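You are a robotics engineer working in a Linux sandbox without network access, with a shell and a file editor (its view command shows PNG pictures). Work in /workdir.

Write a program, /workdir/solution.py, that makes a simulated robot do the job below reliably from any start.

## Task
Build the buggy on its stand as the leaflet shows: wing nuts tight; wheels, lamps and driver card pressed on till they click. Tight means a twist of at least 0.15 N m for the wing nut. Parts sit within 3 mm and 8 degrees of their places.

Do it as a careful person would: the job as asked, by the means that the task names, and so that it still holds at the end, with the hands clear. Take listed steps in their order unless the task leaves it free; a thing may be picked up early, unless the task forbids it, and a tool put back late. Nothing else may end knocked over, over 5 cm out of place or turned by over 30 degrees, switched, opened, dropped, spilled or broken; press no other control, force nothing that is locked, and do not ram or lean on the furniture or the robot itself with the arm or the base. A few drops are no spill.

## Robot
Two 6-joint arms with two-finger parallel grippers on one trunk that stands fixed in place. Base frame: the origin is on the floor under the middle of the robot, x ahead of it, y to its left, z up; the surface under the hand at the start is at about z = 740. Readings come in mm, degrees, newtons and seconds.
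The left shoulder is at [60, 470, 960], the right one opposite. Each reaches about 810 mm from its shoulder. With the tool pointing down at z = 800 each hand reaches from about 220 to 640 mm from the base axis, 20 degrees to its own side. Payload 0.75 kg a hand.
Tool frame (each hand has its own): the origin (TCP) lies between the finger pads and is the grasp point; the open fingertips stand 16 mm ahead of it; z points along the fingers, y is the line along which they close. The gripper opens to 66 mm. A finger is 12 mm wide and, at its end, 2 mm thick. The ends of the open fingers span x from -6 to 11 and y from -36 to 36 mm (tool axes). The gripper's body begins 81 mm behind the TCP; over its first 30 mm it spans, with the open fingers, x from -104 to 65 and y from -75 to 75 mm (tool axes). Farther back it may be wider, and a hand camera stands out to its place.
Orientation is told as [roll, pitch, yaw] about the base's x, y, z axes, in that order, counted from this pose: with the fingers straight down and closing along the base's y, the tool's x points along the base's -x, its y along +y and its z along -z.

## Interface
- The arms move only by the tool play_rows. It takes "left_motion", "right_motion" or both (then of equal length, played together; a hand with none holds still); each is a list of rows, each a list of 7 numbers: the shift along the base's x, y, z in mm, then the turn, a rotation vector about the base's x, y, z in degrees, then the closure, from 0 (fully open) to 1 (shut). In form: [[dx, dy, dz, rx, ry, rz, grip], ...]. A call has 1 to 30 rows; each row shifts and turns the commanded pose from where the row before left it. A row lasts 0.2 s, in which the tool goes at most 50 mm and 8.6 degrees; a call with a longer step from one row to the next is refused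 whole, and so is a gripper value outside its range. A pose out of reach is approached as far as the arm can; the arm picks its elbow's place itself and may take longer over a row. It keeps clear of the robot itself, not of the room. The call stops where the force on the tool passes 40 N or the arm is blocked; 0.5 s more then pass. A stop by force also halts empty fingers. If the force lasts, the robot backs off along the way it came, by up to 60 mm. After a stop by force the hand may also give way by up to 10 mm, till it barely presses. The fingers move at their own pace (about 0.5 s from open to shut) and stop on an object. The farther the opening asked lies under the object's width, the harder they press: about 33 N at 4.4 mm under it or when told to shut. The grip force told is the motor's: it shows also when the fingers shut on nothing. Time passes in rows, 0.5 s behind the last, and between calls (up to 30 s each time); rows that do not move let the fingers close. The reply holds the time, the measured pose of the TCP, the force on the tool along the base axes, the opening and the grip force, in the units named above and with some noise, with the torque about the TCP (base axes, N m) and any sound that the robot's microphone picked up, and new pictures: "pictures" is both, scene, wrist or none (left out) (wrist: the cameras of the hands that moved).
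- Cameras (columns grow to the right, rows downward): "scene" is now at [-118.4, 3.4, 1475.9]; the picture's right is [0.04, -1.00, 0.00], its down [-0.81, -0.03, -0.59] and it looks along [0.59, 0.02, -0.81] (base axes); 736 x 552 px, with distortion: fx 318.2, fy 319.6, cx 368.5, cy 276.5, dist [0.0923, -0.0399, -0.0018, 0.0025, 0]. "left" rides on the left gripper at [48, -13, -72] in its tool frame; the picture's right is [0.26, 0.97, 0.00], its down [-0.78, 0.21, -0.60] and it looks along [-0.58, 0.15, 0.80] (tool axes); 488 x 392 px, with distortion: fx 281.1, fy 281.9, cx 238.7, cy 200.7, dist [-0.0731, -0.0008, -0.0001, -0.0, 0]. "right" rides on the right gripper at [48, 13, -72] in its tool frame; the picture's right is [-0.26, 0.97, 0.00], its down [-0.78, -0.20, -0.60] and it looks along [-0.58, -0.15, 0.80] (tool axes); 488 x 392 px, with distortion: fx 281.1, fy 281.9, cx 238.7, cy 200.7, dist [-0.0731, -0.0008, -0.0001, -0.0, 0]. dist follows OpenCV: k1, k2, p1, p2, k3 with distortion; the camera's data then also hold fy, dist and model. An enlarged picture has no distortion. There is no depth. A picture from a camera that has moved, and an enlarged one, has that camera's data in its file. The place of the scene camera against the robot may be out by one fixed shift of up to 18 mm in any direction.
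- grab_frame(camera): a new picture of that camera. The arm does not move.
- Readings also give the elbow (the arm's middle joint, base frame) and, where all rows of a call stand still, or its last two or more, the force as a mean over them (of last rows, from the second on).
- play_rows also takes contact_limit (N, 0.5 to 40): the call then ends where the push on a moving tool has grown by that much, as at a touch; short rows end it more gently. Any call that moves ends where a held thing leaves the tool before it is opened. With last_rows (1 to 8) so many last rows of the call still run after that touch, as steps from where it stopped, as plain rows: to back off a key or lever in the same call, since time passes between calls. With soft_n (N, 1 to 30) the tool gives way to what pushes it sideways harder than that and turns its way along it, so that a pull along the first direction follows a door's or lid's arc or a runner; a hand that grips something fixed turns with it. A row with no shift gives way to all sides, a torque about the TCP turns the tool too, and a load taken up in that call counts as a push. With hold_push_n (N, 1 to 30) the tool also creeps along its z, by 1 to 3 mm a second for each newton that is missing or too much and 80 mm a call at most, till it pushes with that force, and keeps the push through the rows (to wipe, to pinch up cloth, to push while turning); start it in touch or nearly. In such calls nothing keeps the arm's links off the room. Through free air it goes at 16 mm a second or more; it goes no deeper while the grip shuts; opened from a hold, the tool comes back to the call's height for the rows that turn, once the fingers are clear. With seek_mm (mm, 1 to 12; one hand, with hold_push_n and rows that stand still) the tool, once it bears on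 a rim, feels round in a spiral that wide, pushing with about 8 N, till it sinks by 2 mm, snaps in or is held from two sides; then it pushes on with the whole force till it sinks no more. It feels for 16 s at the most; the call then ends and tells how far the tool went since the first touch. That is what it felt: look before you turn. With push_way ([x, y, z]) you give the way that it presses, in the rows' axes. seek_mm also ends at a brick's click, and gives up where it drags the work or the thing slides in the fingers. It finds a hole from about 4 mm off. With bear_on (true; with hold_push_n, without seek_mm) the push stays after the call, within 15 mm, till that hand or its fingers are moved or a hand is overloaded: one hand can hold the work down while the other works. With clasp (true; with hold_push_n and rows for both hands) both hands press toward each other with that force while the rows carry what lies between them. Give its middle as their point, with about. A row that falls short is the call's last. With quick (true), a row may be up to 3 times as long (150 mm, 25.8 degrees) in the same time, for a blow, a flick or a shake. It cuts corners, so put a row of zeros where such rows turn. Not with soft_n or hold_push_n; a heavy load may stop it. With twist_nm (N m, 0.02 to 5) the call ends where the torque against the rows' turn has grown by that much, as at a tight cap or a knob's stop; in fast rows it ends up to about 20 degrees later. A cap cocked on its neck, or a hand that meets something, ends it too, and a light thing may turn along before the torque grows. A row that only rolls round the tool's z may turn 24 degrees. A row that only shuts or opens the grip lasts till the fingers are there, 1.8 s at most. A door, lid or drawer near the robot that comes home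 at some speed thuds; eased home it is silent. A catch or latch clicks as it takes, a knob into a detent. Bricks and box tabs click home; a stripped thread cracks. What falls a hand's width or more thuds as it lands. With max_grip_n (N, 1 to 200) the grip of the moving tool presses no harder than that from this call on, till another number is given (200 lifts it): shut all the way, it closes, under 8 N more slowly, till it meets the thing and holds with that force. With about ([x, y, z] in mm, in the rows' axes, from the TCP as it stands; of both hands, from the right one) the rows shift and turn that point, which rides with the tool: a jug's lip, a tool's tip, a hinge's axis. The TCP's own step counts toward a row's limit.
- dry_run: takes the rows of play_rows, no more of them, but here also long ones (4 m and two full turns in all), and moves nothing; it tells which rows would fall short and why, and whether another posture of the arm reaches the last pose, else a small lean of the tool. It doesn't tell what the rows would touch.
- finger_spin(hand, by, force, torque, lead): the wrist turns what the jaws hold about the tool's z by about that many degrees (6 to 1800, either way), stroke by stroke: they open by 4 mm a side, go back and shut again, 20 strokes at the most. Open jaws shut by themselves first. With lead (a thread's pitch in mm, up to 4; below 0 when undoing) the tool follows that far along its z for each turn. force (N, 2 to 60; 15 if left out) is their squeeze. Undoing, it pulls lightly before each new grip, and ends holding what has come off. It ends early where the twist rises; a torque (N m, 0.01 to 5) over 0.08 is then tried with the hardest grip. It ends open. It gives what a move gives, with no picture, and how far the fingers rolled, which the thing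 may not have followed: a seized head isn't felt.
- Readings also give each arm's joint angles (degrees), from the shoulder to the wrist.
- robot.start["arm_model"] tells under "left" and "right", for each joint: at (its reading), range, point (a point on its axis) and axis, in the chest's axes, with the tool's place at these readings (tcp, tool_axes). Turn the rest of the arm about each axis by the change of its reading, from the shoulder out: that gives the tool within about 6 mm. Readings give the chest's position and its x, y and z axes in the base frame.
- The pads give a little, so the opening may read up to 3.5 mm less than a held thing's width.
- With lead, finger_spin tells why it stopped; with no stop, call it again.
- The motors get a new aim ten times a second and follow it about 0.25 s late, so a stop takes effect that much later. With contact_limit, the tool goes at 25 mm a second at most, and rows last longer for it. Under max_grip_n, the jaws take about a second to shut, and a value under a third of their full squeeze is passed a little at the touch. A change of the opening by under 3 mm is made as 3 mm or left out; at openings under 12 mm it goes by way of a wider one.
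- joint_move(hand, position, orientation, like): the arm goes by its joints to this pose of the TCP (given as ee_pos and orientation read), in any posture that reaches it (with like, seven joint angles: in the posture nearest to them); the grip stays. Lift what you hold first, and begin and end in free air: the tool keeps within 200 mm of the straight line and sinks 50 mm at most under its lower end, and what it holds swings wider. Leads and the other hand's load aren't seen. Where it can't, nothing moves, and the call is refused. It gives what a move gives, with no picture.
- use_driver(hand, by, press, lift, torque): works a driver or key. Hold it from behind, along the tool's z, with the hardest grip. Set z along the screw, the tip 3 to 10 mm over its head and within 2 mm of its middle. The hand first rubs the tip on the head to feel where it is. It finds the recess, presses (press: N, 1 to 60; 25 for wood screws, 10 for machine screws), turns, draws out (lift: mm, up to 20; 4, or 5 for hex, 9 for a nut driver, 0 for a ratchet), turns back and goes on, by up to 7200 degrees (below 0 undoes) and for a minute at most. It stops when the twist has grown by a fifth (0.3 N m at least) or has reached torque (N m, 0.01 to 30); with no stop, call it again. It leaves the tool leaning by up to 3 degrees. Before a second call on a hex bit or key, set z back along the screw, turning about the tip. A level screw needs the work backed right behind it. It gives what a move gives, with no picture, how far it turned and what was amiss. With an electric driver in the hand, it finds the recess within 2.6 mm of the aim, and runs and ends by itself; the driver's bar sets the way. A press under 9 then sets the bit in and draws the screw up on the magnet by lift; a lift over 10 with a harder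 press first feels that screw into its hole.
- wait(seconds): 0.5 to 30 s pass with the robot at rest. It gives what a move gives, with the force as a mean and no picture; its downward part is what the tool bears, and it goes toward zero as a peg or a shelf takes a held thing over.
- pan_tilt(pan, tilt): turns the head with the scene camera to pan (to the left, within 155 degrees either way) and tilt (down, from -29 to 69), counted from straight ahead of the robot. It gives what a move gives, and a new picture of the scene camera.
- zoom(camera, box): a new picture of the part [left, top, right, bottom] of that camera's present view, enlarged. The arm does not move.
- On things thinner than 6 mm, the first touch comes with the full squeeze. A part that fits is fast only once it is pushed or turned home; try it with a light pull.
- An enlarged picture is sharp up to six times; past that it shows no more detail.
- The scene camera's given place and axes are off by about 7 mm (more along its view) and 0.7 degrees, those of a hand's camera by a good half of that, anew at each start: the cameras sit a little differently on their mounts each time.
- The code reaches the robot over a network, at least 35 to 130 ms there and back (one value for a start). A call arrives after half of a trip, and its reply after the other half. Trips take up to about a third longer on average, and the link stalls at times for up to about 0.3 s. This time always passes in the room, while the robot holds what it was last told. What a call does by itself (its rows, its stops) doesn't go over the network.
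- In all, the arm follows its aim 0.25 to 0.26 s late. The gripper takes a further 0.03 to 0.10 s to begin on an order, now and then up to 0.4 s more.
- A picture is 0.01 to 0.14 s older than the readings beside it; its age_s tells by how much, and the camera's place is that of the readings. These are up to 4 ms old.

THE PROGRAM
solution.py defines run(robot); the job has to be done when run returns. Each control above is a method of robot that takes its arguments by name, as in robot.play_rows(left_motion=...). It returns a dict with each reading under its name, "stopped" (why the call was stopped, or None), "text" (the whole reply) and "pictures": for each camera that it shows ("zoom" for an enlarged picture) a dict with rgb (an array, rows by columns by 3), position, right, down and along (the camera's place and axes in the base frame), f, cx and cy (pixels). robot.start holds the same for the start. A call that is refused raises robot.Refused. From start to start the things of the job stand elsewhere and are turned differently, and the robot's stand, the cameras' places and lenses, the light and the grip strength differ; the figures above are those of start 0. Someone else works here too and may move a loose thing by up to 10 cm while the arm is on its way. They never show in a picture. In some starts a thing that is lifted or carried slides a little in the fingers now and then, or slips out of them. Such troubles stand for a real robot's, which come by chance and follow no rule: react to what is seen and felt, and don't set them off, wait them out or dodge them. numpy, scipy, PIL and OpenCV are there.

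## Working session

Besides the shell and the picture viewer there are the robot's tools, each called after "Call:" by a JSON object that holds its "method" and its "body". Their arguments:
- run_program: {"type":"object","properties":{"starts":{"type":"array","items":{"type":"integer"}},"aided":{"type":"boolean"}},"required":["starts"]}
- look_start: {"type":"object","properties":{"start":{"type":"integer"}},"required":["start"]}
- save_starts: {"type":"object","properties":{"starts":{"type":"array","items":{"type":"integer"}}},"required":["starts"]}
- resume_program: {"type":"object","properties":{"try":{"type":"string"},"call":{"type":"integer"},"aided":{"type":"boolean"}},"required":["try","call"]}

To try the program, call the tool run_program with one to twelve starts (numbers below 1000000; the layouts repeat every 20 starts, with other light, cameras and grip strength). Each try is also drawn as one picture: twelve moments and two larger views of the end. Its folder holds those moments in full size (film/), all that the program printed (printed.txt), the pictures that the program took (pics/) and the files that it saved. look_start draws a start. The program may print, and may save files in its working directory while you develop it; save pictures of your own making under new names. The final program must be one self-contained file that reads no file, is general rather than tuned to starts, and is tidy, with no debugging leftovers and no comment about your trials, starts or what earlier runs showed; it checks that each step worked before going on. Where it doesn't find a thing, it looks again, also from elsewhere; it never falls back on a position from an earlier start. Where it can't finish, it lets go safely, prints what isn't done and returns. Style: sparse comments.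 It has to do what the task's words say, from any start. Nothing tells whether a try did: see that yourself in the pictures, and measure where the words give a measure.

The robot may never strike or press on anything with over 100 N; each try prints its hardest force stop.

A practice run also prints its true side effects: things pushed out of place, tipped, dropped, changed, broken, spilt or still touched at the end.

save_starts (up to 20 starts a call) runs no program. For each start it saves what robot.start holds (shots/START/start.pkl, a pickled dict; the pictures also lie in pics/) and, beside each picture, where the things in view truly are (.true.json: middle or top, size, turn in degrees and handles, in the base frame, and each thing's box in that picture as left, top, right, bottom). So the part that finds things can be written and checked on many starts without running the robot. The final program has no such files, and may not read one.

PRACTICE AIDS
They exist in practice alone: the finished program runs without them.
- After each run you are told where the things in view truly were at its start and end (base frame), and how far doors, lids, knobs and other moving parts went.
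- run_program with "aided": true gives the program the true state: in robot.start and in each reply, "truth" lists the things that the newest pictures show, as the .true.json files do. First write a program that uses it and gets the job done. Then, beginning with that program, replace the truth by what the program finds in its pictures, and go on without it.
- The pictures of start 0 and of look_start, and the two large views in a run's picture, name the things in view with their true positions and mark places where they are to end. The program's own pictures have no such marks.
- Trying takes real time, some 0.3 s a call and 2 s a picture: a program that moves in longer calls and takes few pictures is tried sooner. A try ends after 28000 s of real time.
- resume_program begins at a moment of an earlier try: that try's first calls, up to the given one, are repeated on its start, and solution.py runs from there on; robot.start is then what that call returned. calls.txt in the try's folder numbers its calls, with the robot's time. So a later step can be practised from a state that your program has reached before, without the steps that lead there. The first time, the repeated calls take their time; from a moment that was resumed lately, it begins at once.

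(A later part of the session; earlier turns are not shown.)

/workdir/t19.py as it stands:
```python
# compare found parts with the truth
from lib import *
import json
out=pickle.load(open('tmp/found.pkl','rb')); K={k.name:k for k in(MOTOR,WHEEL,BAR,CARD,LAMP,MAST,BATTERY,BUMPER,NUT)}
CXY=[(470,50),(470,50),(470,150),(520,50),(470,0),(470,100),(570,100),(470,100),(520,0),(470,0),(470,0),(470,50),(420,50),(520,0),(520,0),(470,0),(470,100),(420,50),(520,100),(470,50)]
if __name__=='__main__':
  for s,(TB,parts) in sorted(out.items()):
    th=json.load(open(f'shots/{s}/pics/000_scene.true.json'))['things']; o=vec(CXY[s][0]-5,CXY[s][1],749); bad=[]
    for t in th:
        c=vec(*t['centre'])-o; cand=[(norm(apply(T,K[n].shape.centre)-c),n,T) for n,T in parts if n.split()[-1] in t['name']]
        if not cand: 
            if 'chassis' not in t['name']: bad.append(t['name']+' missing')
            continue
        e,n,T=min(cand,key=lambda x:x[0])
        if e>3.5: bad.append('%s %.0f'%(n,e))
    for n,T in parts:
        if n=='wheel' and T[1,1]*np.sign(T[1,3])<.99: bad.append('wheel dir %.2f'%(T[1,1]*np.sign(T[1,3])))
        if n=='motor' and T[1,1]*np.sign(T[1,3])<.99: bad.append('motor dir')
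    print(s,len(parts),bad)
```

```bash
cd /workdir; cat src/30_vision.py src/82_screw.py; cat build.py dev.py
```

```text
# ---------------------------------------------------------------- vision

# Brightness counts for less than hue, so that shadows make weak edges.
TONE = np.array([[0.29, 0.29, 0.29], [0.71, 0.0, -0.71], [-0.41, 0.82, -0.41]])
BLACK = 14.0


def camera_pose(pic):
    u, _, vt = np.linalg.svd(np.array([pic['right'], pic['down'], pic['along']], float).T)
    return pose(pic['position'], u @ vt)


class View:
    """A picture without distortion, and the pose T of its camera."""

    def __init__(self, pic, T=None):
        rgb = np.ascontiguousarray(pic['rgb'])
        self.h, self.w = rgb.shape[:2]
        self.f, self.c = float(pic['f']), vec(pic['cx'], pic['cy'])
        self.valid = np.ones((self.h, self.w), np.uint8)
        if pic.get('dist') is not None:
            K = np.array([[self.f, 0, self.c[0]], [0, pic.get('fy', self.f), self.c[1]], [0, 0, 1]])
            new = np.array([[self.f, 0, self.c[0]], [0, self.f, self.c[1]], [0, 0, 1]])
            maps = cv2.initUndistortRectifyMap(K, vec(*pic['dist']), None, new, (self.w, self.h), cv2.CV_32FC1)
            rgb = cv2.remap(rgb, *maps, cv2.INTER_CUBIC, borderMode=cv2.BORDER_REPLICATE)
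            self.valid = cv2.remap(self.valid, *maps, cv2.INTER_NEAREST)
        self.rgb = rgb
        self.smooth = cv2.GaussianBlur(rgb.astype(np.float32), (0, 0), 0.8)
        self.T = camera_pose(pic) if T is None else T

    def project(self, P):
        Q = (np.asarray(P, float) - self.T[:3, 3]) @ self.T[:3, :3]
        return Q[..., :2] * self.f / np.maximum(Q[..., 2:], 1e-3) + self.c, Q[..., 2]

    def rays(self, uv):
        D = np.c_[(np.atleast_2d(uv) - self.c) / self.f, np.ones(len(np.atleast_2d(uv)))]
        return D / np.linalg.norm(D, axis=1)[:, None] @ self.T[:3, :3].T

    def on_level(self, uv, z):
        D = self.rays(uv)
        return self.T[:3, 3] + D * ((z - self.T[2, 3]) / D[:, 2])[:, None]

    def inside(self, uv, margin=0):
        return ((uv >= margin) & (uv <= vec(self.w, self.h) - 1 - margin)).all(-1)

    def sample(self, uv):
        uv = np.asarray(uv, np.float32)
        return cv2.remap(self.smooth, uv[..., 0], uv[..., 1], cv2.INTER_LINEAR, borderMode=cv2.BORDER_REPLICATE)


class Edges:
    """Visible edge points of the movers in a view, and how well each fits at every sideways offset."""

    def __init__(self, view, movers, others, reach, count):
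        self.view, self.n = view, 0
        eye = view.T[:3, 3]
        rows = []
        for k, (s, T) in enumerate(movers):
            to = apply(inv(T), eye) - s.a
            f1, f2 = (to * s.n1).sum(1) > 0, (to * s.n2).sum(1) > 0
            i = np.nonzero(np.where(s.smooth, f1 != f2, f1 | f2))[0]
            rows.append(np.c_[apply(T, s.a[i]), apply(T, s.b[i]), s.trust[i], s.line[i], np.full(len(i), k), i])
        E = np.concatenate(rows)
        (ua, za), (ub, zb) = view.project(E[:, :3]), view.project(E[:, 3:6])
        keep = (za > 15) & (zb > 15) & (view.inside(ua) | view.inside(ub) | view.inside((ua + ub) / 2))
        E, along = E[keep], (ub - ua)[keep]
        length = np.linalg.norm(along, axis=1)
        share = length * np.where(E[:, 7], 0.5, 1.0)
        if share.sum() < 30:
            return
        ends = np.cumsum(share)
        gap = max(2.5, ends[-1] / (2 * count))
        at = np.arange(gap / 2, ends[-1], gap)
        i = np.searchsorted(ends, at)
        part = 1 - (ends[i] - at) / share[i]
        E, tangent = E[i], along[i] / length[i, None]
        P = E[:, :3] + (E[:, 3:6] - E[:, :3]) * part[:, None]
        uv, depth = view.project(P)
        normal = tangent[:, ::-1] * (1, -1)
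        line = E[:, 7] > 0
        off = np.where(line, 3.0, 1.3)[:, None] * normal
        dist, colour, who = cast(movers + others, eye, view.rays(np.r_[uv, uv - off, uv + off]))
        n = len(P)
        tone = np.log(colour + BLACK) @ TONE.T
        expect = tone[2 * n:] - tone[n:2 * n]
        strength = np.linalg.norm(expect, axis=1)
        own = (who[n:2 * n] == E[:, 8]) | (who[2 * n:] == E[:, 8])
        shiny = np.array([s.shiny for s, _ in movers])[E[:, 8].astype(int)]
        keep = view.inside(uv, 3) & own & (dist[:n] > np.linalg.norm(P - eye, axis=1) - 0.4)
        keep &= np.where(line, (strength < 0.05) & (depth < 2.2 * view.f), (strength > 0.1) | shiny)
        keep[keep] = view.valid[uv[keep, 1].astype(int), uv[keep, 0].astype(int)] > 0
        self.n = int(keep.sum())
        if not self.n:
            return
        self.P, self.uv, self.normal, self.line = P[keep], uv[keep], normal[keep], line[keep]
        self.owner, self.edge, self.part = E[keep, 8].astype(int), E[keep, 9].astype(int), part[keep]
        self.reach = reach
        self.shiny = shiny[keep]
        strength[keep] = np.where(self.shiny, np.where(who[n:2 * n] == who[2 * n:], 0.4, 0.55)[keep], strength[keep])
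        self.weight = E[keep, 6] * np.where(self.line, 0.8, np.minimum(1, strength[keep] / 0.55) ** 2)
        self.rate(tangent[keep], expect[keep], strength[keep], depth[keep])

    def rate(self, tangent, expect, strength, depth):
        steps = np.arange(-self.reach - 4, self.reach + 5)
        grid = self.uv[:, None] + steps[:, None] * self.normal[:, None]
        rgb = sum(self.view.sample(grid + t * tangent[:, None]) for t in (-1.5, 0, 1.5)) / 3 + BLACK
        way = expect / np.maximum(strength, 1e-6)[:, None]
        log = np.log(rgb)
        jump = (log[:, 6:-2] - log[:, 2:-6]) @ TONE.T
        good = np.einsum('nsc,nc->ns', jump, way)
        size = np.linalg.norm(jump, axis=2) + 1e-6
        score = np.minimum(1, np.maximum(good, 0) / np.clip(0.45 * strength, 0.1, 0.5)[:, None]) * (good / size) ** 2
        mix = (way @ TONE)[:, None] / (rgb[:, 6:-2] + rgb[:, 2:-6])
        d = rgb[:, 2:] - rgb[:, :-2]
        left, mid, right = [(d[:, 2 + j:d.shape[1] - 4 + j] * mix).sum(2) for j in range(3)]
        if self.shiny.any():
            # Bare metal may look bright or dark.
            score[self.shiny] = np.minimum(1, size[self.shiny] / 0.4)
            slope = np.linalg.norm((d / (rgb[:, 2:] + rgb[:, :-2]) ** 0.5)[self.shiny] @ TONE.T, axis=2)
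            left[self.shiny], mid[self.shiny], right[self.shiny] = [slope[:, 2 + j:slope.shape[1] - 4 + j] for j in range(3)]
        if self.line.any():
            grey = log[self.line] @ vec(0.45, 0.4, 0.15)
            m = grey.shape[1]
            wide = (self.view.f / depth[self.line] > 3)[:, None]
            rise = np.where(wide, grey[:, 4:-4] - np.maximum(grey[:, :-8], grey[:, 8:]),
                            grey[:, 4:-4] - np.maximum(grey[:, 2:-6], grey[:, 6:-2]))
            score[self.line] = np.clip((rise - 0.008) / 0.04, 0, 1)
            left[self.line], mid[self.line], right[self.line] = [grey[:, 3 + j:m - 5 + j] for j in range(3)]
        peak = (mid >= left) & (mid > right) & self.view.inside(grid[:, 4:-4], 1)
        self.score = np.where(peak, score, 0).astype(np.float32)
        self.offset = steps[4:-4] + np.clip(0.5 * (right - left) / np.maximum(2 * mid - left - right, 1e-9), -0.5, 0.5)

    def slopes(self):
        """Sideways picture motion of each point, in pixels for a shift along the world's axes."""
        v = self.view
        Q = (self.P - v.T[:3, 3]) @ v.T[:3, :3]
        return np.c_[self.normal, -(self.normal * Q[:, :2]).sum(1) / Q[:, 2]] * (v.f / Q[:, 2:]) @ v.T[:3, :3].T

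    def jacobian(self, about):
        g = self.slopes()
        return np.c_[g, np.cross(self.P - about, g) * RAD]


def search(score, weight, J, start, rng):
    """The best of many guesses z (in prior deviations) for edges that move by J (z - start)."""
    reach = score.shape[1] // 2
    rows = np.arange(len(J))[:, None] * (2 * reach + 3)
    scale = np.sqrt((J ** 2).sum(1) @ weight / weight.sum())
    best, size = start[None], np.eye(6)
    _, sv, vt = np.linalg.svd(J * np.sqrt(weight / weight.sum())[:, None], full_matrices=False)
    for blur, guesses in ((max(scale / 4, 1.5), 1500), (max(scale / 8, 1.2), 900), (max(scale / 16, 1.0), 900), (1.0, 600)):
        k = np.exp(-0.5 * (np.arange(-reach, reach + 1)[:, None] - np.arange(-reach, reach + 1)) ** 2 / blur ** 2)
        soft = np.minimum(score @ k.astype(np.float32), 1)
        soft = np.pad((soft - soft.mean(1, keepdims=True)) * weight[:, None].astype(np.float32), ((0, 0), (1, 1))).ravel()
        for _ in range(2):
            z = np.r_[best, best[rng.integers(len(best), size=guesses)] + rng.normal(size=(guesses, 6)) @ size]
            at = np.clip(np.rint(J @ (z - start).T), -reach - 1, reach + 1).astype(int) + reach + 1
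            value = soft[rows + at].sum(0) / weight.sum() - 0.004 * (z ** 2).sum(1)
            best = z[np.argsort(-value)[:12]]
            size = np.minimum(0.7, 0.8 * blur / np.maximum(sv, 1e-9))[:, None] * vt
    return best[0]


class Fit:
    def __init__(self, M, quality=0.0, points=0, cov=None):
        self.M, self.quality, self.points, self.cov = M, quality, points, cov


def track(views, movers, others, about, prior, count=500, wide=True, z=np.zeros(6)):
    """The motion M of the movers that best lays their edges on the views; prior is a covariance root."""
    rng = np.random.default_rng(0)
    fit = Fit(np.eye(4), cov=prior @ prior.T)
    for stage in range(0 if wide else 1, 3):
        d = prior @ z
        M = motion(d, about)
        moved = [(s, M @ T) for s, T in movers]
        reach = 6
        if stage == 0:
            eye = views[0].T[:3, 3]
            far = max(40.0, min(norm(apply(T, s.centre) - eye) for s, T in movers))
            arm = min(max(norm(apply(T, s.centre) - about) + s.radius for s, T in movers), far)
            sway = np.abs(prior[:3]).max() + np.abs(prior[3:]).max() * RAD * arm
            reach = int(np.clip(3 * sway * max(v.f for v in views) / far, 8, 90))
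        found = [e for e in (Edges(v, moved, others, reach, count) for v in views) if e.n]
        if sum(e.n for e in found) < 12:
            return fit
        J = np.concatenate([e.jacobian(about + d[:3]) for e in found]) @ prior
        score, offset, weight = [np.concatenate([getattr(e, k) for e in found]) for k in ('score', 'offset', 'weight')]
        start = z.copy()
        if stage == 0:
            z = search(score, weight, J, start, rng)
        rows = np.arange(len(J))
        for width in ((3.0, 2.0, 1.5), (2.5, 1.5, 1.0, 1.0), (1.2, 0.9, 0.8))[stage]:
            miss = offset - (J @ (z - start))[:, None]
            pull = score * np.exp(-0.5 * (miss / width) ** 2)
            pick = pull.argmax(1)
            w = pull[rows, pick] * weight
            # Errors of neighbouring points are alike, so many points count as few.
            w = w * min(1.0, 60 / max(w.sum(), 1e-6)) / 0.6 ** 2
            H = J.T @ (J * w[:, None]) + np.eye(6)
            z = z + np.linalg.solve(H, J.T @ (w * miss[rows, pick]) - z)
        met = (score * np.exp(-0.5 * (miss / 1.5) ** 2)).max(1)
        fit = Fit(motion(prior @ z, about), float(met @ weight / weight.sum()), float(weight.sum()),
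                  prior @ np.linalg.inv(H) @ prior.T)
    return fit
# ---------------------------------------------------------------- wing nuts

class Spanner:
    """Turns a wing nut with the fingers as an open fork, which leans no more than the arm's reach demands."""
    GAP, OPEN, END, SLACK, SWING, TWIST, PITCH = 16.0, 21.0, 160.0, 44.0, 25.0, 0.32, 0.75

    def __init__(self, cell, seat):
        self.cell, self.seat, self.nut, self.idle = cell, seat, seat.part, [0.13, 0.13]
        for self.lean in range(55):
            for self.arm in cell.arms:
                towards = self.foot - apply(inv(self.arm.board), vec(60, 470 * self.arm.side, 960))
                self.R = about_z(math.atan2(towards[1], towards[0]) / RAD) @ about_y(-self.lean) @ DOWN
                if inverse(self.arm.side, self.arm.board @ self.at(90, 0, self.SWING))[1] < 594:
                    return
        raise Trouble(f'the {seat.name} is out of reach')

    @property
    def foot(self):
        return (self.cell.chassis @ self.seat.T)[:3, 3]

    @property
    def height(self):
        return self.nut.T[2, 3] - self.foot[2]

    @property
    def rolled(self):
        x = self.R.T @ self.arm.tool[:3, 0]
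        return math.atan2(x[1], x[0]) / RAD

    @property
    def twist(self):
        """The wrist's torque, with its friction."""
        return float(-self.arm.moment @ self.arm.read[:3, 2])

    @property
    def over_bar(self):
        """How high the lowest corner of the fingertips is over the clamp bar."""
        corners = [TIP + vec(x, y, 0) for x in (-5, 5) for y in (-9.5, 9.5)]
        return apply(self.arm.tool, corners)[:, 2].min() - self.foot[2]

    def at(self, roll, lift=0.0, swing=0.0):
        """The tool's pose with the middle of the fingertips on the stud."""
        R = about_z(-swing) @ self.R @ about_z(roll)
        up = max(5.5 + 0.7 * np.clip(self.height, 0, 6), 3 + 10.3 * math.sin(self.lean * RAD))
        return pose(self.foot + Z * (up + lift) - R @ TIP, R)

    def wings(self, swing=0.0):
        """The least roll at which the fork lies along the wings."""
        u = (about_z(-swing) @ self.R).T @ self.nut.T[:3, 0]
        return (math.atan2(u[1], u[0]) / RAD + self.END) % 180 - self.END

    def measure(self):
        cell, arm, nut = self.cell, self.arm, self.nut
        view, fits = arm.look(), []
        stud = (follow_chassis(cell, arm, view) @ self.seat.T)[:2, 3]
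        for turn in (0, 30, -30, 60, -60, 90):
            T = pose((*stud, nut.T[2, 3]), about_z(turn + math.atan2(nut.T[1, 0], nut.T[0, 0]) / RAD))
            fit = track([view], [(NUT.shape, T)], cell.things(nut) + arm.body(), T[:3, 3], spread((0.7, 0.7, 1.5), (1.5, 1.5, 12)), 300)
            fits.append((fit.quality, turn, fit.M @ T))
            if fit.quality > 0.62:
                break
        quality, turn, T = max(fits)
        dev.note('nut', (inv(cell.chassis) @ T)[:3, 3], 'turned', between(nut.T, T)[5], 'tilt', angle(T[:3, 2], Z), quality, len(fits), 'height', self.height)  #dev
        dev.snap(view, [(NUT.shape, T)], cell.things(nut) + arm.body(), 'nut')  #dev
        if quality < 0.45:
            raise Trouble(f'the {self.seat.name} is not seen on its stud')
        # The turns that it has made tell its height better than one picture does.
        nut.T = pose((*T[:2, 3], nut.T[2, 3] + np.clip(0.3 * (T[2, 3] - nut.T[2, 3]), -0.4, 0.25)), T[:3, :3])

    def engage(self, roll, lift, swing):
        """Lowers the fork over the nut."""
        arm = self.arm
        if abs(roll - self.rolled) > 25:
            arm.roll(roll - self.rolled)
        for _ in range(3):
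            arm.glide(self.at(roll, 15, swing), self.at(roll, lift + 1.5, swing), pace=6)
            dev.note('came', between(self.at(roll, lift, swing), arm.tool)[:3])  #dev
            if arm.settle(self.at(roll, lift, swing), Z, 1.6) < 2.8:
                arm.closure = 1 - self.GAP / WIDE
                return
        raise Trouble(f'the fingers do not get round the {self.seat.name}')

    def release(self, roll, swing, turned, loaded):
        """Lifts the fork off the nut, makes it ready for the next stroke and looks at the nut."""
        arm = self.arm
        arm.closure = 1 - self.OPEN / WIDE
        if loaded:
            arm.grip(self.OPEN)
        arm.follow([arm.joints(self.at(roll - 7 * k, h, swing)) for k, h in enumerate((0, 1, 5, 11, 16), 1)], free=False)
        turned = max(0, turned - self.SLACK)
        self.nut.T = self.nut.T @ pose(-Z * self.PITCH * turned / 360, about_z(-turned))
        arm.sync()
        arm.rise(self.foot[2] + max(self.height, 0) + 19)
        arm.roll(self.wings() - self.rolled)
        self.measure()

    def stroke(self):
        """Runs the nut down as far as the wrist goes. Returns whether it has begun to bear."""
        arm, start = self.arm, self.wings()
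        self.engage(start, 1, 0)
        dev.note('engaged', between(self.at(start, 1), arm.tool))  #dev
        stopped = arm.spin(min(self.END - start, 222), self.foot, twist_nm=0.11)
        dev.note('rolled', start, self.rolled, 'off', between(self.at(self.rolled, 1), arm.tool)[:3], 'w', arm.opening, 'twist', self.twist, 'over', self.over_bar)  #dev
        if not stopped and self.height > 2:
            self.idle.append(self.twist)
        self.release(self.rolled, 0, self.rolled - start, stopped or arm.opening > self.GAP + 0.6)
        return bool(stopped) and self.height < 3

    def clinch(self):
        """Swings the hand about the stud, bearing down so that the chassis keeps on its stand. Returns the twist."""
        arm, start = self.arm, self.wings(-self.SWING)
        roll = start + self.SLACK - 17
        self.engage(roll, 6, -self.SWING)
        arm.creep(-Z * 4.5)
        for swing in np.linspace(-self.SWING, self.SWING, 7)[1:]:
            stopped = arm.glide(self.at(roll, (-swing - self.SWING) / 12, swing), free=False)
            twist = self.twist - max(0.12, np.median(self.idle))
            dev.note('swing', swing, 'twist', twist, 'idle', np.median(self.idle), 'off', between(self.at(roll, 0, swing), arm.tool), 'F', arm.force, 'w', arm.opening, 'over', self.over_bar)  #dev
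            if twist > self.TWIST or stopped:
                break
        # Fingers that rub on the bar feel more twist than the nut gets.
        twist = twist if self.over_bar > 0 else min(twist, self.TWIST)
        self.release(roll, swing, roll - start + swing + self.SWING, True)
        return twist

    def tighten(self):
        arm, bearing = self.arm, False
        arm.closure = 1 - self.OPEN / WIDE
        arm.travel(self.at(self.wings(), 20))
        dev.note('spanner', arm.name, 'lean', self.lean)  #dev
        self.measure()
        for _ in range(30):
            twist = self.clinch() if bearing else 0
            if twist > self.TWIST and self.height < 3:
                dev.note('TIGHT', twist, self.height)  #dev
                return
            bearing = twist > 0.12 or self.stroke()
        raise Trouble(f'the {self.seat.name} does not come tight')
import glob,sys,json,re
final='final' in sys.argv
cfg={}
for a in sys.argv[1:]:
    if '=' in a:
        k,v=a.split('=',1); cfg[k]=int(v) if v.lstrip('-').isdigit() else v
json.dump(cfg,open('/workdir/cfg.json','w'))
src='\n\n'.join(open(f).read() for f in sorted(glob.glob('/workdir/src/*.py')))
if final:
    src=''.join(l for l in src.splitlines(True) if not l.rstrip().endswith('#dev'))
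    assert 'dev.' not in src
else:
    src="import sys; sys.path.insert(0,'/workdir'); import dev\n"+src
    if 'exp' in cfg: src+='\n'+open('/workdir/'+cfg['exp']).read()
open('/workdir/solution.py','w').write(src); compile(src,'solution.py','exec'); print('built',cfg,len(src.splitlines()))
import os,pickle,time,json,atexit
import numpy as np,cv2
CFG=json.load(open('/workdir/cfg.json'))
UPTO=CFG.get('upto',99)
G=None; N=0; T=0; T0=time.time(); MOVES=[]; SN=0; LIVE=False
def fmt(a):
    if isinstance(a,(float,np.floating)): return '%.2f'%a
    if isinstance(a,np.ndarray): return '['+' '.join('%.1f'%x for x in a.ravel())+']'
    return str(a)
def note(*a):
    line='%d %.0fs '%(N,T)+' '.join(map(fmt,a))
    if LIVE: open('log.txt','a').write(line+'\n')
    else: print(line)
def count(r):
    global N,T
    N+=1
    if r and 'time' in r:
        T=r['time']
        if r.get('stopped'): note('STOP',r['stopped'][:200])
        s=[v for k,v in r.items() if 'sound' in k or 'hear' in k or 'micro' in k]
        if s: note('SOUND',s)
        for k in r:
            if k not in KEYS: KEYS.add(k); note('key',k,str(r[k])[:80]) if len(KEYS)>26 else 0
KEYS=set()
def move(arm,before,piece,free,opt):
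    pickle.dump(dict(n=N,side=arm.side,before=before,aims=np.array(piece),after=arm.q,free=free,opt=opt,lead=arm.play.lead(arm.q),band=arm.play.band.copy(),held=bool(arm.part),F=arm.force,M=arm.moment),open('moves.pkl','ab'))
def snap(v,movers,others,tag):
    if not LIVE or not CFG.get('snap',1): return
    os.makedirs('dbg',exist_ok=True)
    pickle.dump(dict(T=v.T,movers=[(name(s),T) for s,T in movers],others=[(name(s),T) for s,T in others],f=v.f,c=v.c,png=cv2.imencode('.jpg',v.rgb[...,::-1],[1,97])[1]),open('dbg/%04d_%s.pkl'%(N,tag),'wb'))
def name(s):
    for k,o in G.items():
        if o is s: return k
        if getattr(o,'shape',None) is s and hasattr(o,'pinches'): return k+'.shape'
    for k in (1,-1):
        if G['FINGERS'][k] is s: return 'FINGERS[%d]'%k
class P(pickle.Pickler):
    def persistent_id(s,o):
        if o is s.robot: return 'robot'
        if isinstance(o,type) or type(o).__name__ in('Kind','Shape'):
            for k,v in G.items():
                if v is o and (not isinstance(o,type) or o.__module__==G['Cell'].__module__): return k
class U(pickle.Unpickler):
    def persistent_load(s,k): return s.robot if k=='robot' else G[k]
def checkpoint(cell,tag,**kw):
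    cell.kw=kw
    r,cell.reply=cell.reply,None
    with open('ck_%d.pkl'%N,'wb') as f:
        p=P(f); p.robot=cell.robot; p.dump((cell,N))
    cell.reply=r
    note('CHECKPOINT',tag,'real %.0f'%(time.time()-T0))
def load(path,robot,g):
    global G; G=g
    u=U(open(path,'rb')); u.robot=robot
    cell,n=u.load()
    fresh=g['make_seats']()
    for s,f in zip(cell.seats,fresh):
        for k,v in f.__dict__.items():
            if k not in('part','fast') or not hasattr(s,k): setattr(s,k,v)
    for k,v in dict(rng=np.random.default_rng(0),table=np.eye(4),clicks=0,failures=[],ghosts=[],landmark=(cell.bearings.board(),cell.bearings.board())).items():
        if not hasattr(cell,k): setattr(cell,k,v)
    for a in cell.arms:
        if not hasattr(a,'braced'): a.braced=None
        if not hasattr(a,'taken'): a.taken=a.grasp
    return cell,n
def resume(robot,g):
    global G,N,LIVE,T,T0; G=g; LIVE=True; N=0; T0=time.time()
    if robot.start['time']<0.01: return None
    cell,N=load('/workdir/runs/'+CFG['resume'],robot,g); cell.reply=robot.start
    if 'left_ee_pos' in robot.start:
        for a in cell.arms: a.hear(robot.start)
    return cell

def seats(cell):
    if 'seats' in CFG: return [cell.seats[int(i)] for i in str(CFG['seats']).split(',')]
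    return [s for s in cell.seats[:UPTO] if not getattr(s,'done',False)]

def run(robot,g):
    import traceback
    if 'plain' in CFG:
        resume(robot,g); return False
    cell=resume(robot,g); bad=[]
    def guard(f):
        def step():
            try: f()
            except g['Trouble']: raise
            except Exception as e:
                if not isinstance(e,(ValueError,TypeError,IndexError,AttributeError,NameError,KeyError,ZeroDivisionError,np.linalg.LinAlgError,cv2.error)): raise
                note('BUG',traceback.format_exc()[-900:]); print('BUG',repr(e)[:100]); raise g['Trouble']('bug')
        return step
    if cell is None:
        cell=g['Cell'](robot)
        g['persist'](cell,guard(lambda:g['begin'](cell)),3)
    if not any(s.part for s in cell.seats):
        g['persist'](cell,guard(lambda:g['draw_near'](cell)),3); checkpoint(cell,'DONE near')
    for seat in seats(cell):
        t=T
        if time.time()-T0>CFG.get('cap',3000): note('CAP'); break
        if not g['persist'](cell,guard(lambda:g['fill'](cell,seat)),CFG.get('tries',4)):
            bad.append(seat.name); note('GIVEN UP',seat.name)
            try: g['clear_hands'](cell)
            except g['Trouble']: pass
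        seat.done=True
        checkpoint(cell,'DONE %s took %.0f'%(seat.name,T-t))
        if len(bad)>=CFG.get('bad',1): break
    g['persist'](cell,guard(lambda:g['withdraw'](cell)),2)
    print('given up:',bad,'sim %.0f real %.0f'%(T,time.time()-T0)); return True
```

```bash
cd /workdir; cat src/50_find.py; cat lib.py
```

```text
# ---------------------------------------------------------------- finding things

def tones(rgb):
    return np.log(np.asarray(rgb, np.float32) + np.float32(BLACK)) @ TONE.T.astype(np.float32)


def mosaic(pics):
    """One view from enlarged pictures that the same camera took without moving."""
    f = max(p['f'] for p in pics)
    spans = [(f / p['f'], vec(p['cx'], p['cy']), vec(*p['rgb'].shape[1::-1])) for p in pics]
    centre = np.max([c * k for k, c, _ in spans], 0)
    size = tuple(int(n) for n in centre + np.max([(wh - c) * k for k, c, wh in spans], 0))
    rgb, valid = np.zeros(size[::-1] + (3,), np.uint8), np.zeros(size[::-1], np.uint8)
    for p, (k, c, _) in zip(pics, spans):
        A = np.c_[np.eye(2) * k, centre - c * k]
        here = cv2.warpAffine(np.ones(p['rgb'].shape[:2], np.uint8), A, size, flags=cv2.INTER_NEAREST) > 0
        rgb[here] = cv2.warpAffine(np.ascontiguousarray(p['rgb']), A, size, borderMode=cv2.BORDER_REPLICATE)[here]
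        valid[here] = 1
    view = View(dict(pics[0], rgb=rgb, f=f, cx=centre[0], cy=centre[1]))
    view.valid = valid
    return view


def mat_pose(view):
    """The board's pose in the frame of the view, from the largest blue patch; None if there is no such patch."""
    tone = tones(view.smooth)
    blue = (tone[..., 1] < -0.2) & (np.abs(tone[..., 2]) < 0.25 * -tone[..., 1])
    blue = cv2.morphologyEx(blue.astype(np.uint8), cv2.MORPH_OPEN, np.ones((3, 3), np.uint8))
    outlines = cv2.findContours(blue, cv2.RETR_EXTERNAL, cv2.CHAIN_APPROX_SIMPLE)[0]
    if not outlines:
        return None
    P = view.on_level(max(outlines, key=cv2.contourArea)[:, 0].astype(float), MAT_HEIGHT)
    centre, size, yaw = cv2.minAreaRect(P[:, :2].astype(np.float32))
    if np.abs(np.sort(size) / (2 * MAT) - 1).max() > 0.15:
        return None
    return pose((*centre, MAT_HEIGHT), rot(Z * ((yaw + (90 if size[0] > size[1] else 0) + 90) % 180 - 90)))


def heights(things, xy, sign=1):
    """The level of the things' top (or, with sign -1, underside) at these places."""
    eye = vec(*xy.mean(0), sign * 1e6)
    rays = np.c_[xy, np.zeros(len(xy))] - eye
    rays /= np.linalg.norm(rays, axis=1)[:, None]
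    return eye[2] + rays[:, 2] * cast(things, eye, rays)[0]


def lying(kind, rest, at, yaw):
    return pose(at, about_z(yaw)) @ kind.rests[rest]


def settle(kind, T, things):
    """The pose in which a part let go near T comes to lie on the things, and whether it lies on one level."""
    centre = apply(T, kind.shape.solids[0].centre)
    rest = max(kind.rests, key=lambda R: R[2, :3] @ T[2, :3])
    up = T[:3, :3] @ rest[2, :3]
    T = motion(np.r_[0, 0, 0, unit(np.cross(up, Z)) * angle(up, Z)], centre) @ T
    T = shifted(T, -Z * apply(T, kind.shape.points)[:, 2].min())
    if kind is MAST and T[2, 2] > 0.9:
        return T, True
    t = np.arange(-kind.shape.radius, kind.shape.radius, 1.5)
    xy = np.stack(np.meshgrid(t, t), -1).reshape(-1, 2) + apply(T, kind.shape.centre)[:2]
    under = heights([(kind.shape, T)], xy, -1)
    xy, under = xy[under < 1e3], under[under < 1e3]
    floor = np.maximum(heights(things, xy), TABLE_Z)
    rise, arms = floor - under, xy - centre[:2]
    low = floor[under < 1.5]
    if np.ptp(low) < 0.5 and rise.max() < low.max() + 0.1:
        return shifted(T, Z * low.max()), True
    best = linprog([1, 0, 0], -np.c_[np.ones(len(xy)), arms], -rise, bounds=[(None, None), (-0.3, 0.3), (-0.3, 0.3)]).x
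    return motion(np.r_[0, 0, best[0], best[2] / RAD, -best[1] / RAD, 0], centre * (1, 1, 0)) @ T, False


def leeway(kind, level, shift, turn):
    """How a part at rest may differ from its pose."""
    tip = 2.0 if kind in (NUT, CARD, MAST) else 0.15
    return spread((shift, shift, 0.1), (tip, tip, turn)) if level else spread((shift, shift, 1.0), (2.5, 2.5, turn))


class Finder:
    """Tells parts in a view by their colours, against the things that are already known."""

    def __init__(self, view, known, near, radius):
        self.view, self.known, self.maps = view, list(known), {}
        scale = view.f / norm(view.T[:3, 3] - near)
        self.step = step = max(1, int(scale / 0.62))
        self.scale = scale / step
        self.tone = tones(view.smooth[::step, ::step])
        self.uv = np.stack(np.meshgrid(np.arange(0, view.w, step), np.arange(0, view.h, step)), -1).astype(float)
        size = self.tone.shape[:2]
        self.rays = view.rays(self.uv.reshape(-1, 2))
        self.depth, colour, who = cast(self.known, view.T[:3, 3], self.rays)
        colour[who < 0] = TABLE
        expect = tones(colour).reshape(*size, 3)
        seen = (view.valid[::step, ::step] > 0) & (who >= 0).reshape(size)
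        self.floor = view.on_level(self.uv.reshape(-1, 2), 0).reshape(*size, 3)
        self.field = (self.rays[:, 2] < -0.2).reshape(size) & (np.linalg.norm(self.floor[..., :2] - near[:2], axis=-1) < radius)
        flats = [seen & (np.abs(colour - c).sum(1) < 1).reshape(size) for c in (BLUE, TABLE)]
        off, rim = self.tone - expect, (np.abs(self.floor[..., :2]) < MAT + 45).all(-1)
        casts = [np.median(off[m & rim], 0) for m in flats if (m & rim).sum() > 200] or [np.zeros(3)]
        self.tone -= casts[-1]
        expect[flats[0]] += casts[0] - casts[-1]
        off = self.tone - expect
        plain = ((flats[0] | flats[1]) & (np.abs(off) < (0.4, 0.1, 0.07)).all(-1)).astype(np.float32)
        self.tone[..., 0] -= cv2.blur(off[..., 0] * plain, (61, 61)) / (cv2.blur(plain, (61, 61)) + 0.02)
        self.usual = np.zeros(size, np.float32)
        for shift in ((0, 0), (1, 0), (-1, 0), (0, 1), (0, -1)):
            off = self.tone - np.roll(expect, shift, (0, 1))
            shade = np.clip(-off[..., 0], 0, None)
            width = np.where(flats[0] | flats[1], 1.0, 2.0)
            misfit = (off[..., 1] ** 2 / (0.07 + 0.1 * shade) ** 2 + off[..., 2] ** 2 / 0.05 ** 2) / width ** 2
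            light = 12 / width ** 2 * np.exp(-0.5 * (off[..., 0] / 0.07 / width) ** 2) + 0.4 * np.exp(-(shade / 0.8) ** 2) * (shade > 0)
            self.usual = np.maximum(self.usual, light * np.exp(-0.5 * misfit))
        self.usual[~seen] = 1.0

    def likeness(self, colour):
        """For each pixel, the chance that it shows this colour and not what is known to be there."""
        key = tuple(colour)
        if key not in self.maps:
            want = tones(colour * 0.85)
            width = vec(0.38, 0.1, 0.06) + vec(0, 0.2, 0.14) * norm(want[1:])
            self.maps[key] = np.exp((self.tone - want) ** 2 @ (-0.5 / width ** 2).astype(np.float32))
        return self.maps[key] / (self.maps[key] + self.usual + 0.04)

    def stencil(self, kind, T):
        """Points on the seen side of a part, with their colours, and points just outside its outline."""
        eye, centre, r = self.view.T[:3, 3], apply(T, kind.shape.centre), kind.shape.radius + 5
        ahead = unit(centre - eye)
        u = unit(np.cross(ahead, self.view.T[:3, 0]))
        gap = max(1.2, r / 22)
        t = np.arange(-r, r, gap)
        plane = (centre + t[:, None, None] * u + t[:, None] * np.cross(ahead, u)).reshape(-1, 3)
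        rays = (plane - eye) / np.linalg.norm(plane - eye, axis=1)[:, None]
        dist, colour, who = cast([(kind.shape, T)], eye, rays, shade=0)
        away = cv2.distanceTransform((who < 0).reshape(len(t), -1).astype(np.uint8), cv2.DIST_L2, 3).ravel() * gap
        inner, outer = np.nonzero((who == 0) & (colour.max(1) > 30))[0], np.nonzero((away > 2) & (away < 2.3 + 1.3 * gap))[0]
        inner, outer = [i[np.linspace(0, len(i) - 1, min(n, len(i))).astype(int)] for i, n in ((inner, 80), (outer, 50))]
        return eye + rays[inner] * dist[inner, None], colour[inner], plane[outer]

    def layers(self, kind):
        colours = np.unique([s.colour for s in kind.shape.solids if s.colour.max() > 30], axis=0)
        stack = np.array([self.likeness(c) for c in colours])
        blend = np.minimum(1, stack.sum(0))
        return colours, np.concatenate([0.88 * stack + 0.12 * blend, [1 - blend]])

    def match(self, layers, inner, colour, outer):
        """How well stencils, given as points in the world, lie on the picture: 1 at best."""
        colours, stack = layers
        which = np.r_[np.abs(colour[:, None] - colours).sum(2).argmin(1), np.full(outer.shape[-2], len(colours))]
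        uv = np.rint(self.view.project(np.concatenate([inner, outer], -2))[0] / self.step).astype(int)
        value = stack[which, np.clip(uv[..., 1], 0, stack.shape[1] - 1), np.clip(uv[..., 0], 0, stack.shape[2] - 1)]
        members = which[:, None] == np.arange(len(stack))
        counts = members.sum(0)
        means = value @ members / np.maximum(counts, 1)
        return np.exp(np.log(0.05 + means[..., :-1]) @ counts[:-1] / max(len(colour), 1)) * (0.25 + 0.75 * means[..., -1] ** 2)

    def spots(self, kind, layers, count):
        """Pixels where the body of such a part may be."""
        x, y = apply(inv(dict(self.known)[TABLE_TOP]), self.floor).transpose(2, 0, 1)[:2]
        reach = (x > -MAT[0] - 55) & (x < MAT[0] + np.where(abs(y) > 270, 130, 35)) & (abs(y) < MAT[1] + 200)
        reach = self.field & (reach | (np.abs(self.floor[..., :2]) < MAT + 20).all(-1))
        r = int(kind.shape.radius * self.scale)
        colours, stack = layers
        share = (self.stencil(kind, kind.rests[-1])[1][:, None] == colours).all(2).mean(0)
        tint = np.exp(sum(w * np.log(cv2.blur(layer, (r | 1,) * 2) + 0.01) for w, layer in zip(share, stack)))
        tint = cv2.GaussianBlur((tint * cv2.blur(stack[-1], (4 * r | 1,) * 2) ** 3).astype(np.float32), (0, 0), r / 4) * reach
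        size = np.sort(kind.shape.his[0] - kind.shape.los[0])[1] * self.scale
        body, found = cv2.blur(1 - stack[-1], (int(0.6 * size) | 1,) * 2), []
        body[(self.uv / self.step % max(1, round(size / 7))).any(-1)] = 0
        for _ in range(count + 7):
            away = np.linalg.norm(self.uv - self.uv.reshape(-1, 2)[tint.argmax()], axis=-1) / self.step
            here = (away < r + 2) & (body > 0.3) & reach
            found.append(self.uv[here][np.argsort(-body[here])[:150]])
            tint[away < r + 2] = 0
        return np.concatenate(found)

    def guesses(self, kind, layers, uv):
        """The likeliest poses for a part of this kind, best first."""
        found, eye = [], self.view.T[:3, 3]
        for rest, R in enumerate(kind.rests):
            height = apply(R, kind.shape.solids[0].centre)[2]
            floor = np.maximum(heights(self.known[:1], self.view.on_level(uv, height)[:, :2]), TABLE_Z).clip(max=0)
            at = self.view.on_level(uv, height + floor) - Z * height
            if kind is MAST and R[2, 2] > 0.9:
                at = MAST_HOLDER[None]
            bearing = np.arctan2(at[:, 1] - eye[1], at[:, 0] - eye[0])
            middle = np.argsort(bearing)[len(at) // 2]
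            spins = Rotation.from_rotvec(np.outer(bearing[middle] - bearing, Z)).as_matrix()
            upright = [S for S in kind.twins if R[2, :3] @ S[:3, :3] @ R[2, :3] > 0.99]
            for yaw in np.arange(0, 360 / len(upright), 15 if kind.shape.radius < 40 else 7.5):
                inner, colour, outer = self.stencil(kind, lying(kind, rest, at[middle], yaw))
                value = self.match(layers, (inner - at[middle]) @ spins + at[:, None], colour,
                                   (outer - at[middle]) @ spins + at[:, None])
                if kind in (BAR, BUMPER) and rest == 2:
                    # Only the board's edge can prop a plank up.
                    value *= abs((np.abs(at[:, :2]) - MAT).max(1) - 6) < 8
                for _ in range(5):
                    i = value.argmax()
                    found.append((value[i], rest, at[i], yaw + (bearing[i] - bearing[middle]) / RAD))
                    value[np.linalg.norm(at - at[i], axis=1) < 14] = 0
        found.sort(key=lambda g: -g[0])
        return [(v, lying(kind, rest, at, yaw)) for v, rest, at, yaw in found if v > max(0.15, 0.4 * found[0][0])]

    def judge(self, kind, layers, T):
        """How sure it is that a part lies near T, and the pose that fits best."""
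        eye = self.view.T[:3, 3]
        steps = np.linspace(-1, 1, 17)
        for size in (0.3, 0.3, 0.12):
            S, level = settle(kind, T, self.known)
            old, new = apply(T, kind.shape.centre), apply(S, kind.shape.centre)
            centre = old + (old - eye) * (new[2] - old[2]) / (old[2] - eye[2])
            T = shifted(S, centre - new)
            inner, colour, outer = self.stencil(kind, T)
            best, reach = np.zeros(3), size * (kind.shape.radius + 5)
            for way in [vec(*a[:2] * reach, 0) for a in T[:3, :3].T if abs(a[2]) < 0.8] + [Z * 10]:
                moves = best + np.outer(steps, way)
                spins = Rotation.from_rotvec(np.outer(-moves[:, 2] * RAD, Z)).as_matrix()
                at = centre + moves[:, None] * (1, 1, 0)
                value = self.match(layers, (inner - centre) @ spins + at, colour, (outer - centre) @ spins + at)
                best = moves[(value - 0.01 * steps ** 2).argmax()]
            T = motion(vec(*best[:2], 0, 0, 0, best[2]), centre) @ T
        T, level = settle(kind, T, self.known)
        fit = track([self.view], [(kind.shape, T)], self.known, apply(T, kind.shape.centre), leeway(kind, level, 1.5, 5), 120)
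        T = fit.M @ T
        return math.sqrt(self.match(layers, *self.stencil(kind, T)) * (0.2 + 0.8 * fit.quality)), T

    def take(self, kind, T):
        """Counts a found part among the known things."""
        self.known.append((kind.shape, T))
        covered = cast([(kind.shape, T)], self.view.T[:3, 3], self.rays)[2].reshape(self.usual.shape) == 0
        self.usual[cv2.dilate(covered.astype(np.uint8), np.ones((3, 3), np.uint8)) > 0] = 8

    def find(self, kind, count, but=(), least=0.45):
        """The poses of up to `count` parts of this kind, the surest first, but none at the points given."""
        layers = self.layers(kind)
        uv = self.spots(kind, layers, count + len(but))
        guesses = self.guesses(kind, layers, uv) if len(uv) else []
        judged, apart = [], max(14.0, 0.7 * kind.shape.radius)
        taken = list(but) + [apply(T, shape.centre) for shape, T in self.known if shape is kind.shape]
        while guesses and len(judged) < count + 3:
            spot = apply(guesses[0][1], kind.shape.centre)
            here = [norm(apply(T, kind.shape.centre) - spot) < apart for _, T in guesses]
            rivals = []
            for (value, T), same in zip(guesses, here):
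                if same and value > 0.65 * guesses[0][0] and len(rivals) < 6 and all(kind.turn(T, U) > 20 for U in rivals):
                    rivals.append(T)
            judged.append(max((self.judge(kind, layers, T) for T in rivals), key=lambda j: j[0]))
            guesses = [g for g, same in zip(guesses, here) if not same]
        found = []
        self.last = getattr(self, 'last', [])  #dev
        for sure, T in sorted(judged, key=lambda j: -j[0]):
            centre = apply(T, kind.shape.centre)
            if len(found) < count and sure > least and all(norm(centre - p) > 0.8 * apart for p in taken):
                self.take(kind, T)
                found.append(T)
                taken.append(centre)
                self.last.append((kind.name, sure))  #dev
            elif sure > 0.42: self.last.append(('_', sure))  #dev
        return found
import glob,os,sys
sys.path.insert(0,'/workdir')
import dev
for _f in sorted(glob.glob('/workdir/src/*.py')):
    exec(compile(open(_f).read(),_f,'exec'))
import pickle
from tools_m import montage
np.set_printoptions(precision=2,suppress=True,linewidth=170)
def overlay(v,movers,others=(),scale=1,count=1500):
    im=cv2.resize(v.rgb[...,::-1],None,fx=scale,fy=scale,interpolation=cv2.INTER_CUBIC)
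    e=Edges(v,list(movers),list(others),4,count)
    if e.n:
        met=(e.score*np.exp(-.5*(e.offset/1.5)**2)).max(1)
        for p,m in zip(e.uv,met):
            cv2.circle(im,tuple(int(round(((x+.5)*scale-.5)*16)) for x in p),12,(0,255,0) if m>.4 else (0,0,255),-1,cv2.LINE_AA,4)
    return im
def render(v,things):
    uv=np.stack(np.meshgrid(np.arange(v.w),np.arange(v.h)),-1).reshape(-1,2).astype(float)
    return cast(things,v.T[:3,3],v.rays(uv))[1].reshape(v.h,v.w,3).astype(np.uint8)[...,::-1].copy()
def ortho(v,x0,x1,y0,y1,z,s):
    xs=np.arange(x1,x0,-1/s);ys=np.arange(y1,y0,-1/s)
    P=np.stack(np.broadcast_arrays(xs[:,None],ys[None,:],z),-1).astype(float)
    uv=v.project(P)[0].astype(np.float32)
    return cv2.remap(v.rgb[...,::-1],uv[...,0],uv[...,1],cv2.INTER_CUBIC)
def lastrun(s=None):
    return sorted(glob.glob('/workdir/runs/*_start%s'%('*' if s is None else s)))[-1]
def loadpic(f):
    import json
    d=json.load(open(f[:-4]+'.json')); d['rgb']=cv2.imread(f)[...,::-1].copy(); return d

def loadsnap(f):
    d=pickle.load(open(f,'rb'))
    v=View(dict(rgb=cv2.imdecode(d['png'],1)[...,::-1],f=d['f'],cx=d['c'][0],cy=d['c'][1]),d['T'])
    return v,[(eval(n),T) for n,T in d['movers']],[(eval(n),T) for n,T in d['others']]
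def moves(run):
    out=[]
    with open(glob.glob('/workdir/runs/'+run+'*')[0]+'/moves.pkl','rb') as f:
        while True:
            try: m=pickle.load(f)
            except EOFError: return out
            m['qa']=inverse(m['side'],m['aims'])[0]; J=forward(m['side'],m['after'])[1]
            m['tau']=-(J[:3].T@m['F']/RAD/1000+J[3:].T@m['M']); m['gap']=m['qa'][-1]-m['after']; out.append(m)
def scatter(series,w=460,h=300,title=''):
    im=np.full((h,w,3),255,np.uint8); from plot import COL
    xs=np.concatenate([s[0] for s in series]);ys=np.concatenate([s[1] for s in series])
    x0,x1,y0,y1=*np.percentile(xs,(.3,99.7)),*np.percentile(ys,(.3,99.7))
    def ticks(a,b):
        st=10**np.floor(np.log10((b-a)/2+1e-9)); st*=5 if (b-a)/st>14 else 2 if (b-a)/st>7 else 1
        return np.arange(np.ceil(a/st)*st,b,st)
    fx=lambda x:35+(x-x0)/(x1-x0+1e-9)*(w-45); fy=lambda y:h-18-(y-y0)/(y1-y0+1e-9)*(h-28)
    for y in ticks(y0,y1): cv2.line(im,(30,int(fy(y))),(w,int(fy(y))),(225,225,225)); cv2.putText(im,'%g'%round(y,3),(0,int(fy(y))+3),0,.33,(0,0,0))
    for x in ticks(x0,x1): cv2.line(im,(int(fx(x)),0),(int(fx(x)),h-14),(225,225,225)); cv2.putText(im,'%g'%round(x,3),(int(fx(x))-8,h-3),0,.33,(0,0,0))
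    for k,(x,y) in enumerate(series):
        for a,b in zip(x,y): cv2.circle(im,(int(fx(a)*16),int(fy(b)*16)),24,COL[k%6],-1,cv2.LINE_AA,4)
    cv2.putText(im,title,(40,14),0,.5,(0,0,0)); return im
def ck(path):
    return dev.load('/workdir/runs/'+path,None,globals())[0]
```

```bash
cd /workdir; cat t23.py; cat show.py; grep -hE "TROUBLE|SLID" runs/03[3-6]*/log.txt | cut -d' ' -f3- | sort | uniq -c | sort -rn | head -20; awk '$1>=786 && $1<=835' runs/036_start38/log.txt | grep -vE " (look|key|chassis) " | cut -c1-170 | head -40; ls runs/036_start38/dbg | awk -F_ '$1>=786 && $1<=835' | tr '\n' ' '
```

```text
from lib import *
from t19 import CXY,K
import sys,time
class FA:
    def __init__(s,name,side,B): s.name,s.side,s.board=name,side,B
out=pickle.load(open('tmp/found.pkl','rb'))
for a in sys.argv[1:]:
    s,*sl=map(int,a.split(':')); sl=vec(*(sl+[0,0])[:2],0)
    B=pose(vec(CXY[s][0]-5,CXY[s][1],749)-sl); arms=[FA('left',1,B),FA('right',-1,B)]
    base=[(BOARD,np.eye(4))]
    parts=[[K[n],settle(K[n],T,base)[0] if n in('bumper','lamp') else T] for n,T in out[s][1]]; done=[]; line=[]; t0=time.time()
    for p in parts:
        if p[0] is WHEEL and p[1][1,1]*p[1][1,3]<0: p[1]=pose(p[1][:3,3],about_z(180)@p[1][:3,:3])
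        if (abs(apply(p[1],p[0].shape.centre)[:2])>MAT).any(): p[1]=settle(p[0],shifted(p[1],sl),base)[0]
    for seat in make_seats():
        c=[p for p in parts if p[0] is seat.kind]; goal=ON_STAND@seat.T
        if not c: done.append((seat.kind.shape,goal)); line.append('?'); continue
        p=min(c,key=lambda p:norm(p[1][:3,3]-goal[:3,3])); parts=[x for x in parts if x is not p]
        things=[(BOARD,np.eye(4)),(CHASSIS,ON_STAND),(TABLE_TOP,pose(sl)),(ROOM,pose(sl)),(TRUNK,inv(B))]+done+[(k.shape,T) for k,T in parts]
        goals=[shifted(goal,Z*seat.drop)@pose(R=R) for R in turns(Z,15,180 if seat.kind is NUT else 1)]
        t=time.time()
        for spare in(1,HELD):
            leg=Planner(seat.kind,arms,things,spare=spare).plan(p[1],goals,seat.way,seat.travel-seat.drop)
            if leg: break
        nm=''.join(w[0] for w in seat.name.split()[:-1])+seat.name.split()[-1][:3]
        if leg is None: line.append(nm+':NONE')
        else:
            info,places,G=leg.info; e=info[-1][2]; T=places[int(e[0])]@G[int(e[2])%len(G)]; sk=int(info[0][2][4])
            if leg.cost>3 or spare<1: line.append('%s:%s%.0f/%.0f°'%(nm,''.join(i[0] for i in info[::2]),leg.cost,angle(T[:3,2],-Z))+('[%.0fs]'%(time.time()-t) if time.time()-t>5 else '')+('!'*(spare<1))+(str(Planner.SKEWS[sk]) if sk else ''))
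        done.append((seat.kind.shape,goal))
    print(a,B[:2,3].astype(int),'%.0fs'%(time.time()-t0),' '.join(line),flush=True)
# show.py RUNDIR first last [tagfilter] [cols] [width] [raw]
from lib import *
d=glob.glob('/workdir/runs/'+sys.argv[1]+'*')[0]; a,b=int(sys.argv[2]),int(sys.argv[3]); tag=sys.argv[4] if len(sys.argv)>4 else ''
fs=[f for f in sorted(glob.glob(d+'/dbg/*.pkl')) if a<=int(os.path.basename(f)[:4])<=b and any(t in os.path.basename(f) for t in tag.split(','))]
w=int(sys.argv[6]) if len(sys.argv)>6 else 488; ims=[]
for f in fs:
    v,m,o=loadsnap(f); ims.append(overlay(v,m if 'raw' not in sys.argv else m[:1],o,scale=w/v.w,count=700) if 'raw' not in sys.argv else cv2.resize(v.rgb[...,::-1],None,fx=w/v.w,fy=w/v.w,interpolation=cv2.INTER_CUBIC))
montage(ims,int(sys.argv[5]) if len(sys.argv)>5 else 4,'/workdir/tmp/a.png',labels=[os.path.basename(f)[:-4] for f in fs]); print(len(ims))
     22 TROUBLE no wheel is to be had
     11 TROUBLE the rear wing nut is not seen on its stud
      8 TROUBLE there is no way to take the wing nut
      7 TROUBLE the wheel is not where it was
      5 TROUBLE the wing nut is not where it was
      4 TROUBLE there is no way to take hold of the stand
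      4 TROUBLE the wheel was not caught
      4 TROUBLE the stand was not held
      4 TROUBLE the rear left wheel is not in its seat
      4 TROUBLE the front wing nut is not in its seat
      4 TROUBLE the driver card was not caught
      3 TROUBLE the front wing nut does not go in
      2 TROUBLE the front wing nut is not seen on its stud
      2 TROUBLE the flag mast is not where it was
      2 TROUBLE the bumper was not caught
      1 TROUBLE there is no way to take the wheel
      1 TROUBLE the right arm was stopped: stopped in row 5 (right hand): the force on the tool passed its limit at 46 N (the readings are from after the stop); the commanded pose is now the measured one
      1 TROUBLE the right arm was stopped: stopped in row 4 (right hand): the held thing left the tool; the commanded pose is now the measured one
      1 TROUBLE the rear wing nut is not in its seat
      1 TROUBLE the rear right wheel is not in its seat
786 1275s PLACED right lamp [0.3 -0.4 0.4 0.2 -1.0 0.5] out 0.43 0.90 64.80
786 1275s CHECKPOINT DONE right lamp took 77 real 2533
786 1275s leg driver card right 36.18 False lean 40.93 open 46 [-0.1 -0.3 0.9]
789 1295s part driver card [2.3 -4.3 -1.1 2.9 0.3 3.0] 0.59 181.88 0
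789 1295s part driver card [6.2 2.3 -8.3 11.9 -5.6 6.7] 0.69 192.32 0.03
789 1295s leg driver card right 20.25 False lean 41.24 open 40 [0.0 0.0 1.0]
792 1310s part driver card [4.3 0.3 0.4 -2.0 4.4 10.1] 0.76 151.27 0
792 1310s leg driver card right 20.62 False lean 36.52 open 46 [-0.0 -0.3 0.9]
794 1320s part driver card [0.1 0.0 -0.1 0.0 4.3 -0.3] 0.81 205.51 0
796 1329s part driver card [-0.1 0.0 0.1 -0.4 1.4 0.2] 0.81 209.00 0
803 1335s pinch off [2.8 -1.9 1.3 0.4 -0.1 -0.7]
803 1335s width 44.20 30
805 1337s TROUBLE the driver card was not caught
811 1344s survey [('driver card', 0.64), ('_', 0.43), ('flag mast', 0.8), ('_', 0.57), ('_', 0.46), ('battery', 0.67), ('_', 0.45)] LACKING []
811 1344s leg driver card right 24.38 False lean 31.20 open 35 [0.1 -0.3 1.0]
813 1361s part driver card [-0.3 1.1 0.8 -2.1 0.1 -0.1] 0.89 178.35 0
816 1372s part driver card [0.0 -0.6 -0.6 1.7 -0.1 -0.0] 0.88 165.36 0
819 1375s pinch off [0.2 -0.0 0.2 -0.0 -0.0 0.0]
820 1376s width 28.60 30
822 1377s load [-0.8 0.2 2.2 2.0 -1.6 -4.0] 0.86 160.41 2.73
822 1377s load [-1.3 0.1 3.2 2.4 -1.9 -4.3] 0.89 160.47 3.81
824 1384s load [0.0 -0.0 0.6 -0.1 2.3 0.2] 0.85 159.50 0.91
828 1388s part driver card [0.1 0.8 -0.0 -0.1 0.1 -0.1] 0.84 185.08 0
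828 1388s leg driver card left 7.18 True lean 37.45 open 46 [0.0 0.0 1.0]
832 1400s part driver card [-0.4 0.0 0.0 0.2 -0.3 -0.0] 0.77 203.36 0
832 1400s part driver card [-0.4 -0.0 0.0 0.2 -0.3 -0.0] 0.77 203.36 0.03
835 1403s part driver card [0.1 -0.2 0.1 -0.2 -0.3 -0.0] 0.75 201.04 0
0786_placed.pkl 0789_part.pkl 0792_part.pkl 0794_part.pkl 0796_part.pkl 0811_survey.pkl 0813_part.pkl 0816_part.pkl 0822_held.pkl 0828_part.pkl 0832_part.pkl 0835_part.pkl 
```

```bash
cd /workdir; ./r show.py 036_start38 789 832 part,held 4 460
```

```text
9
```

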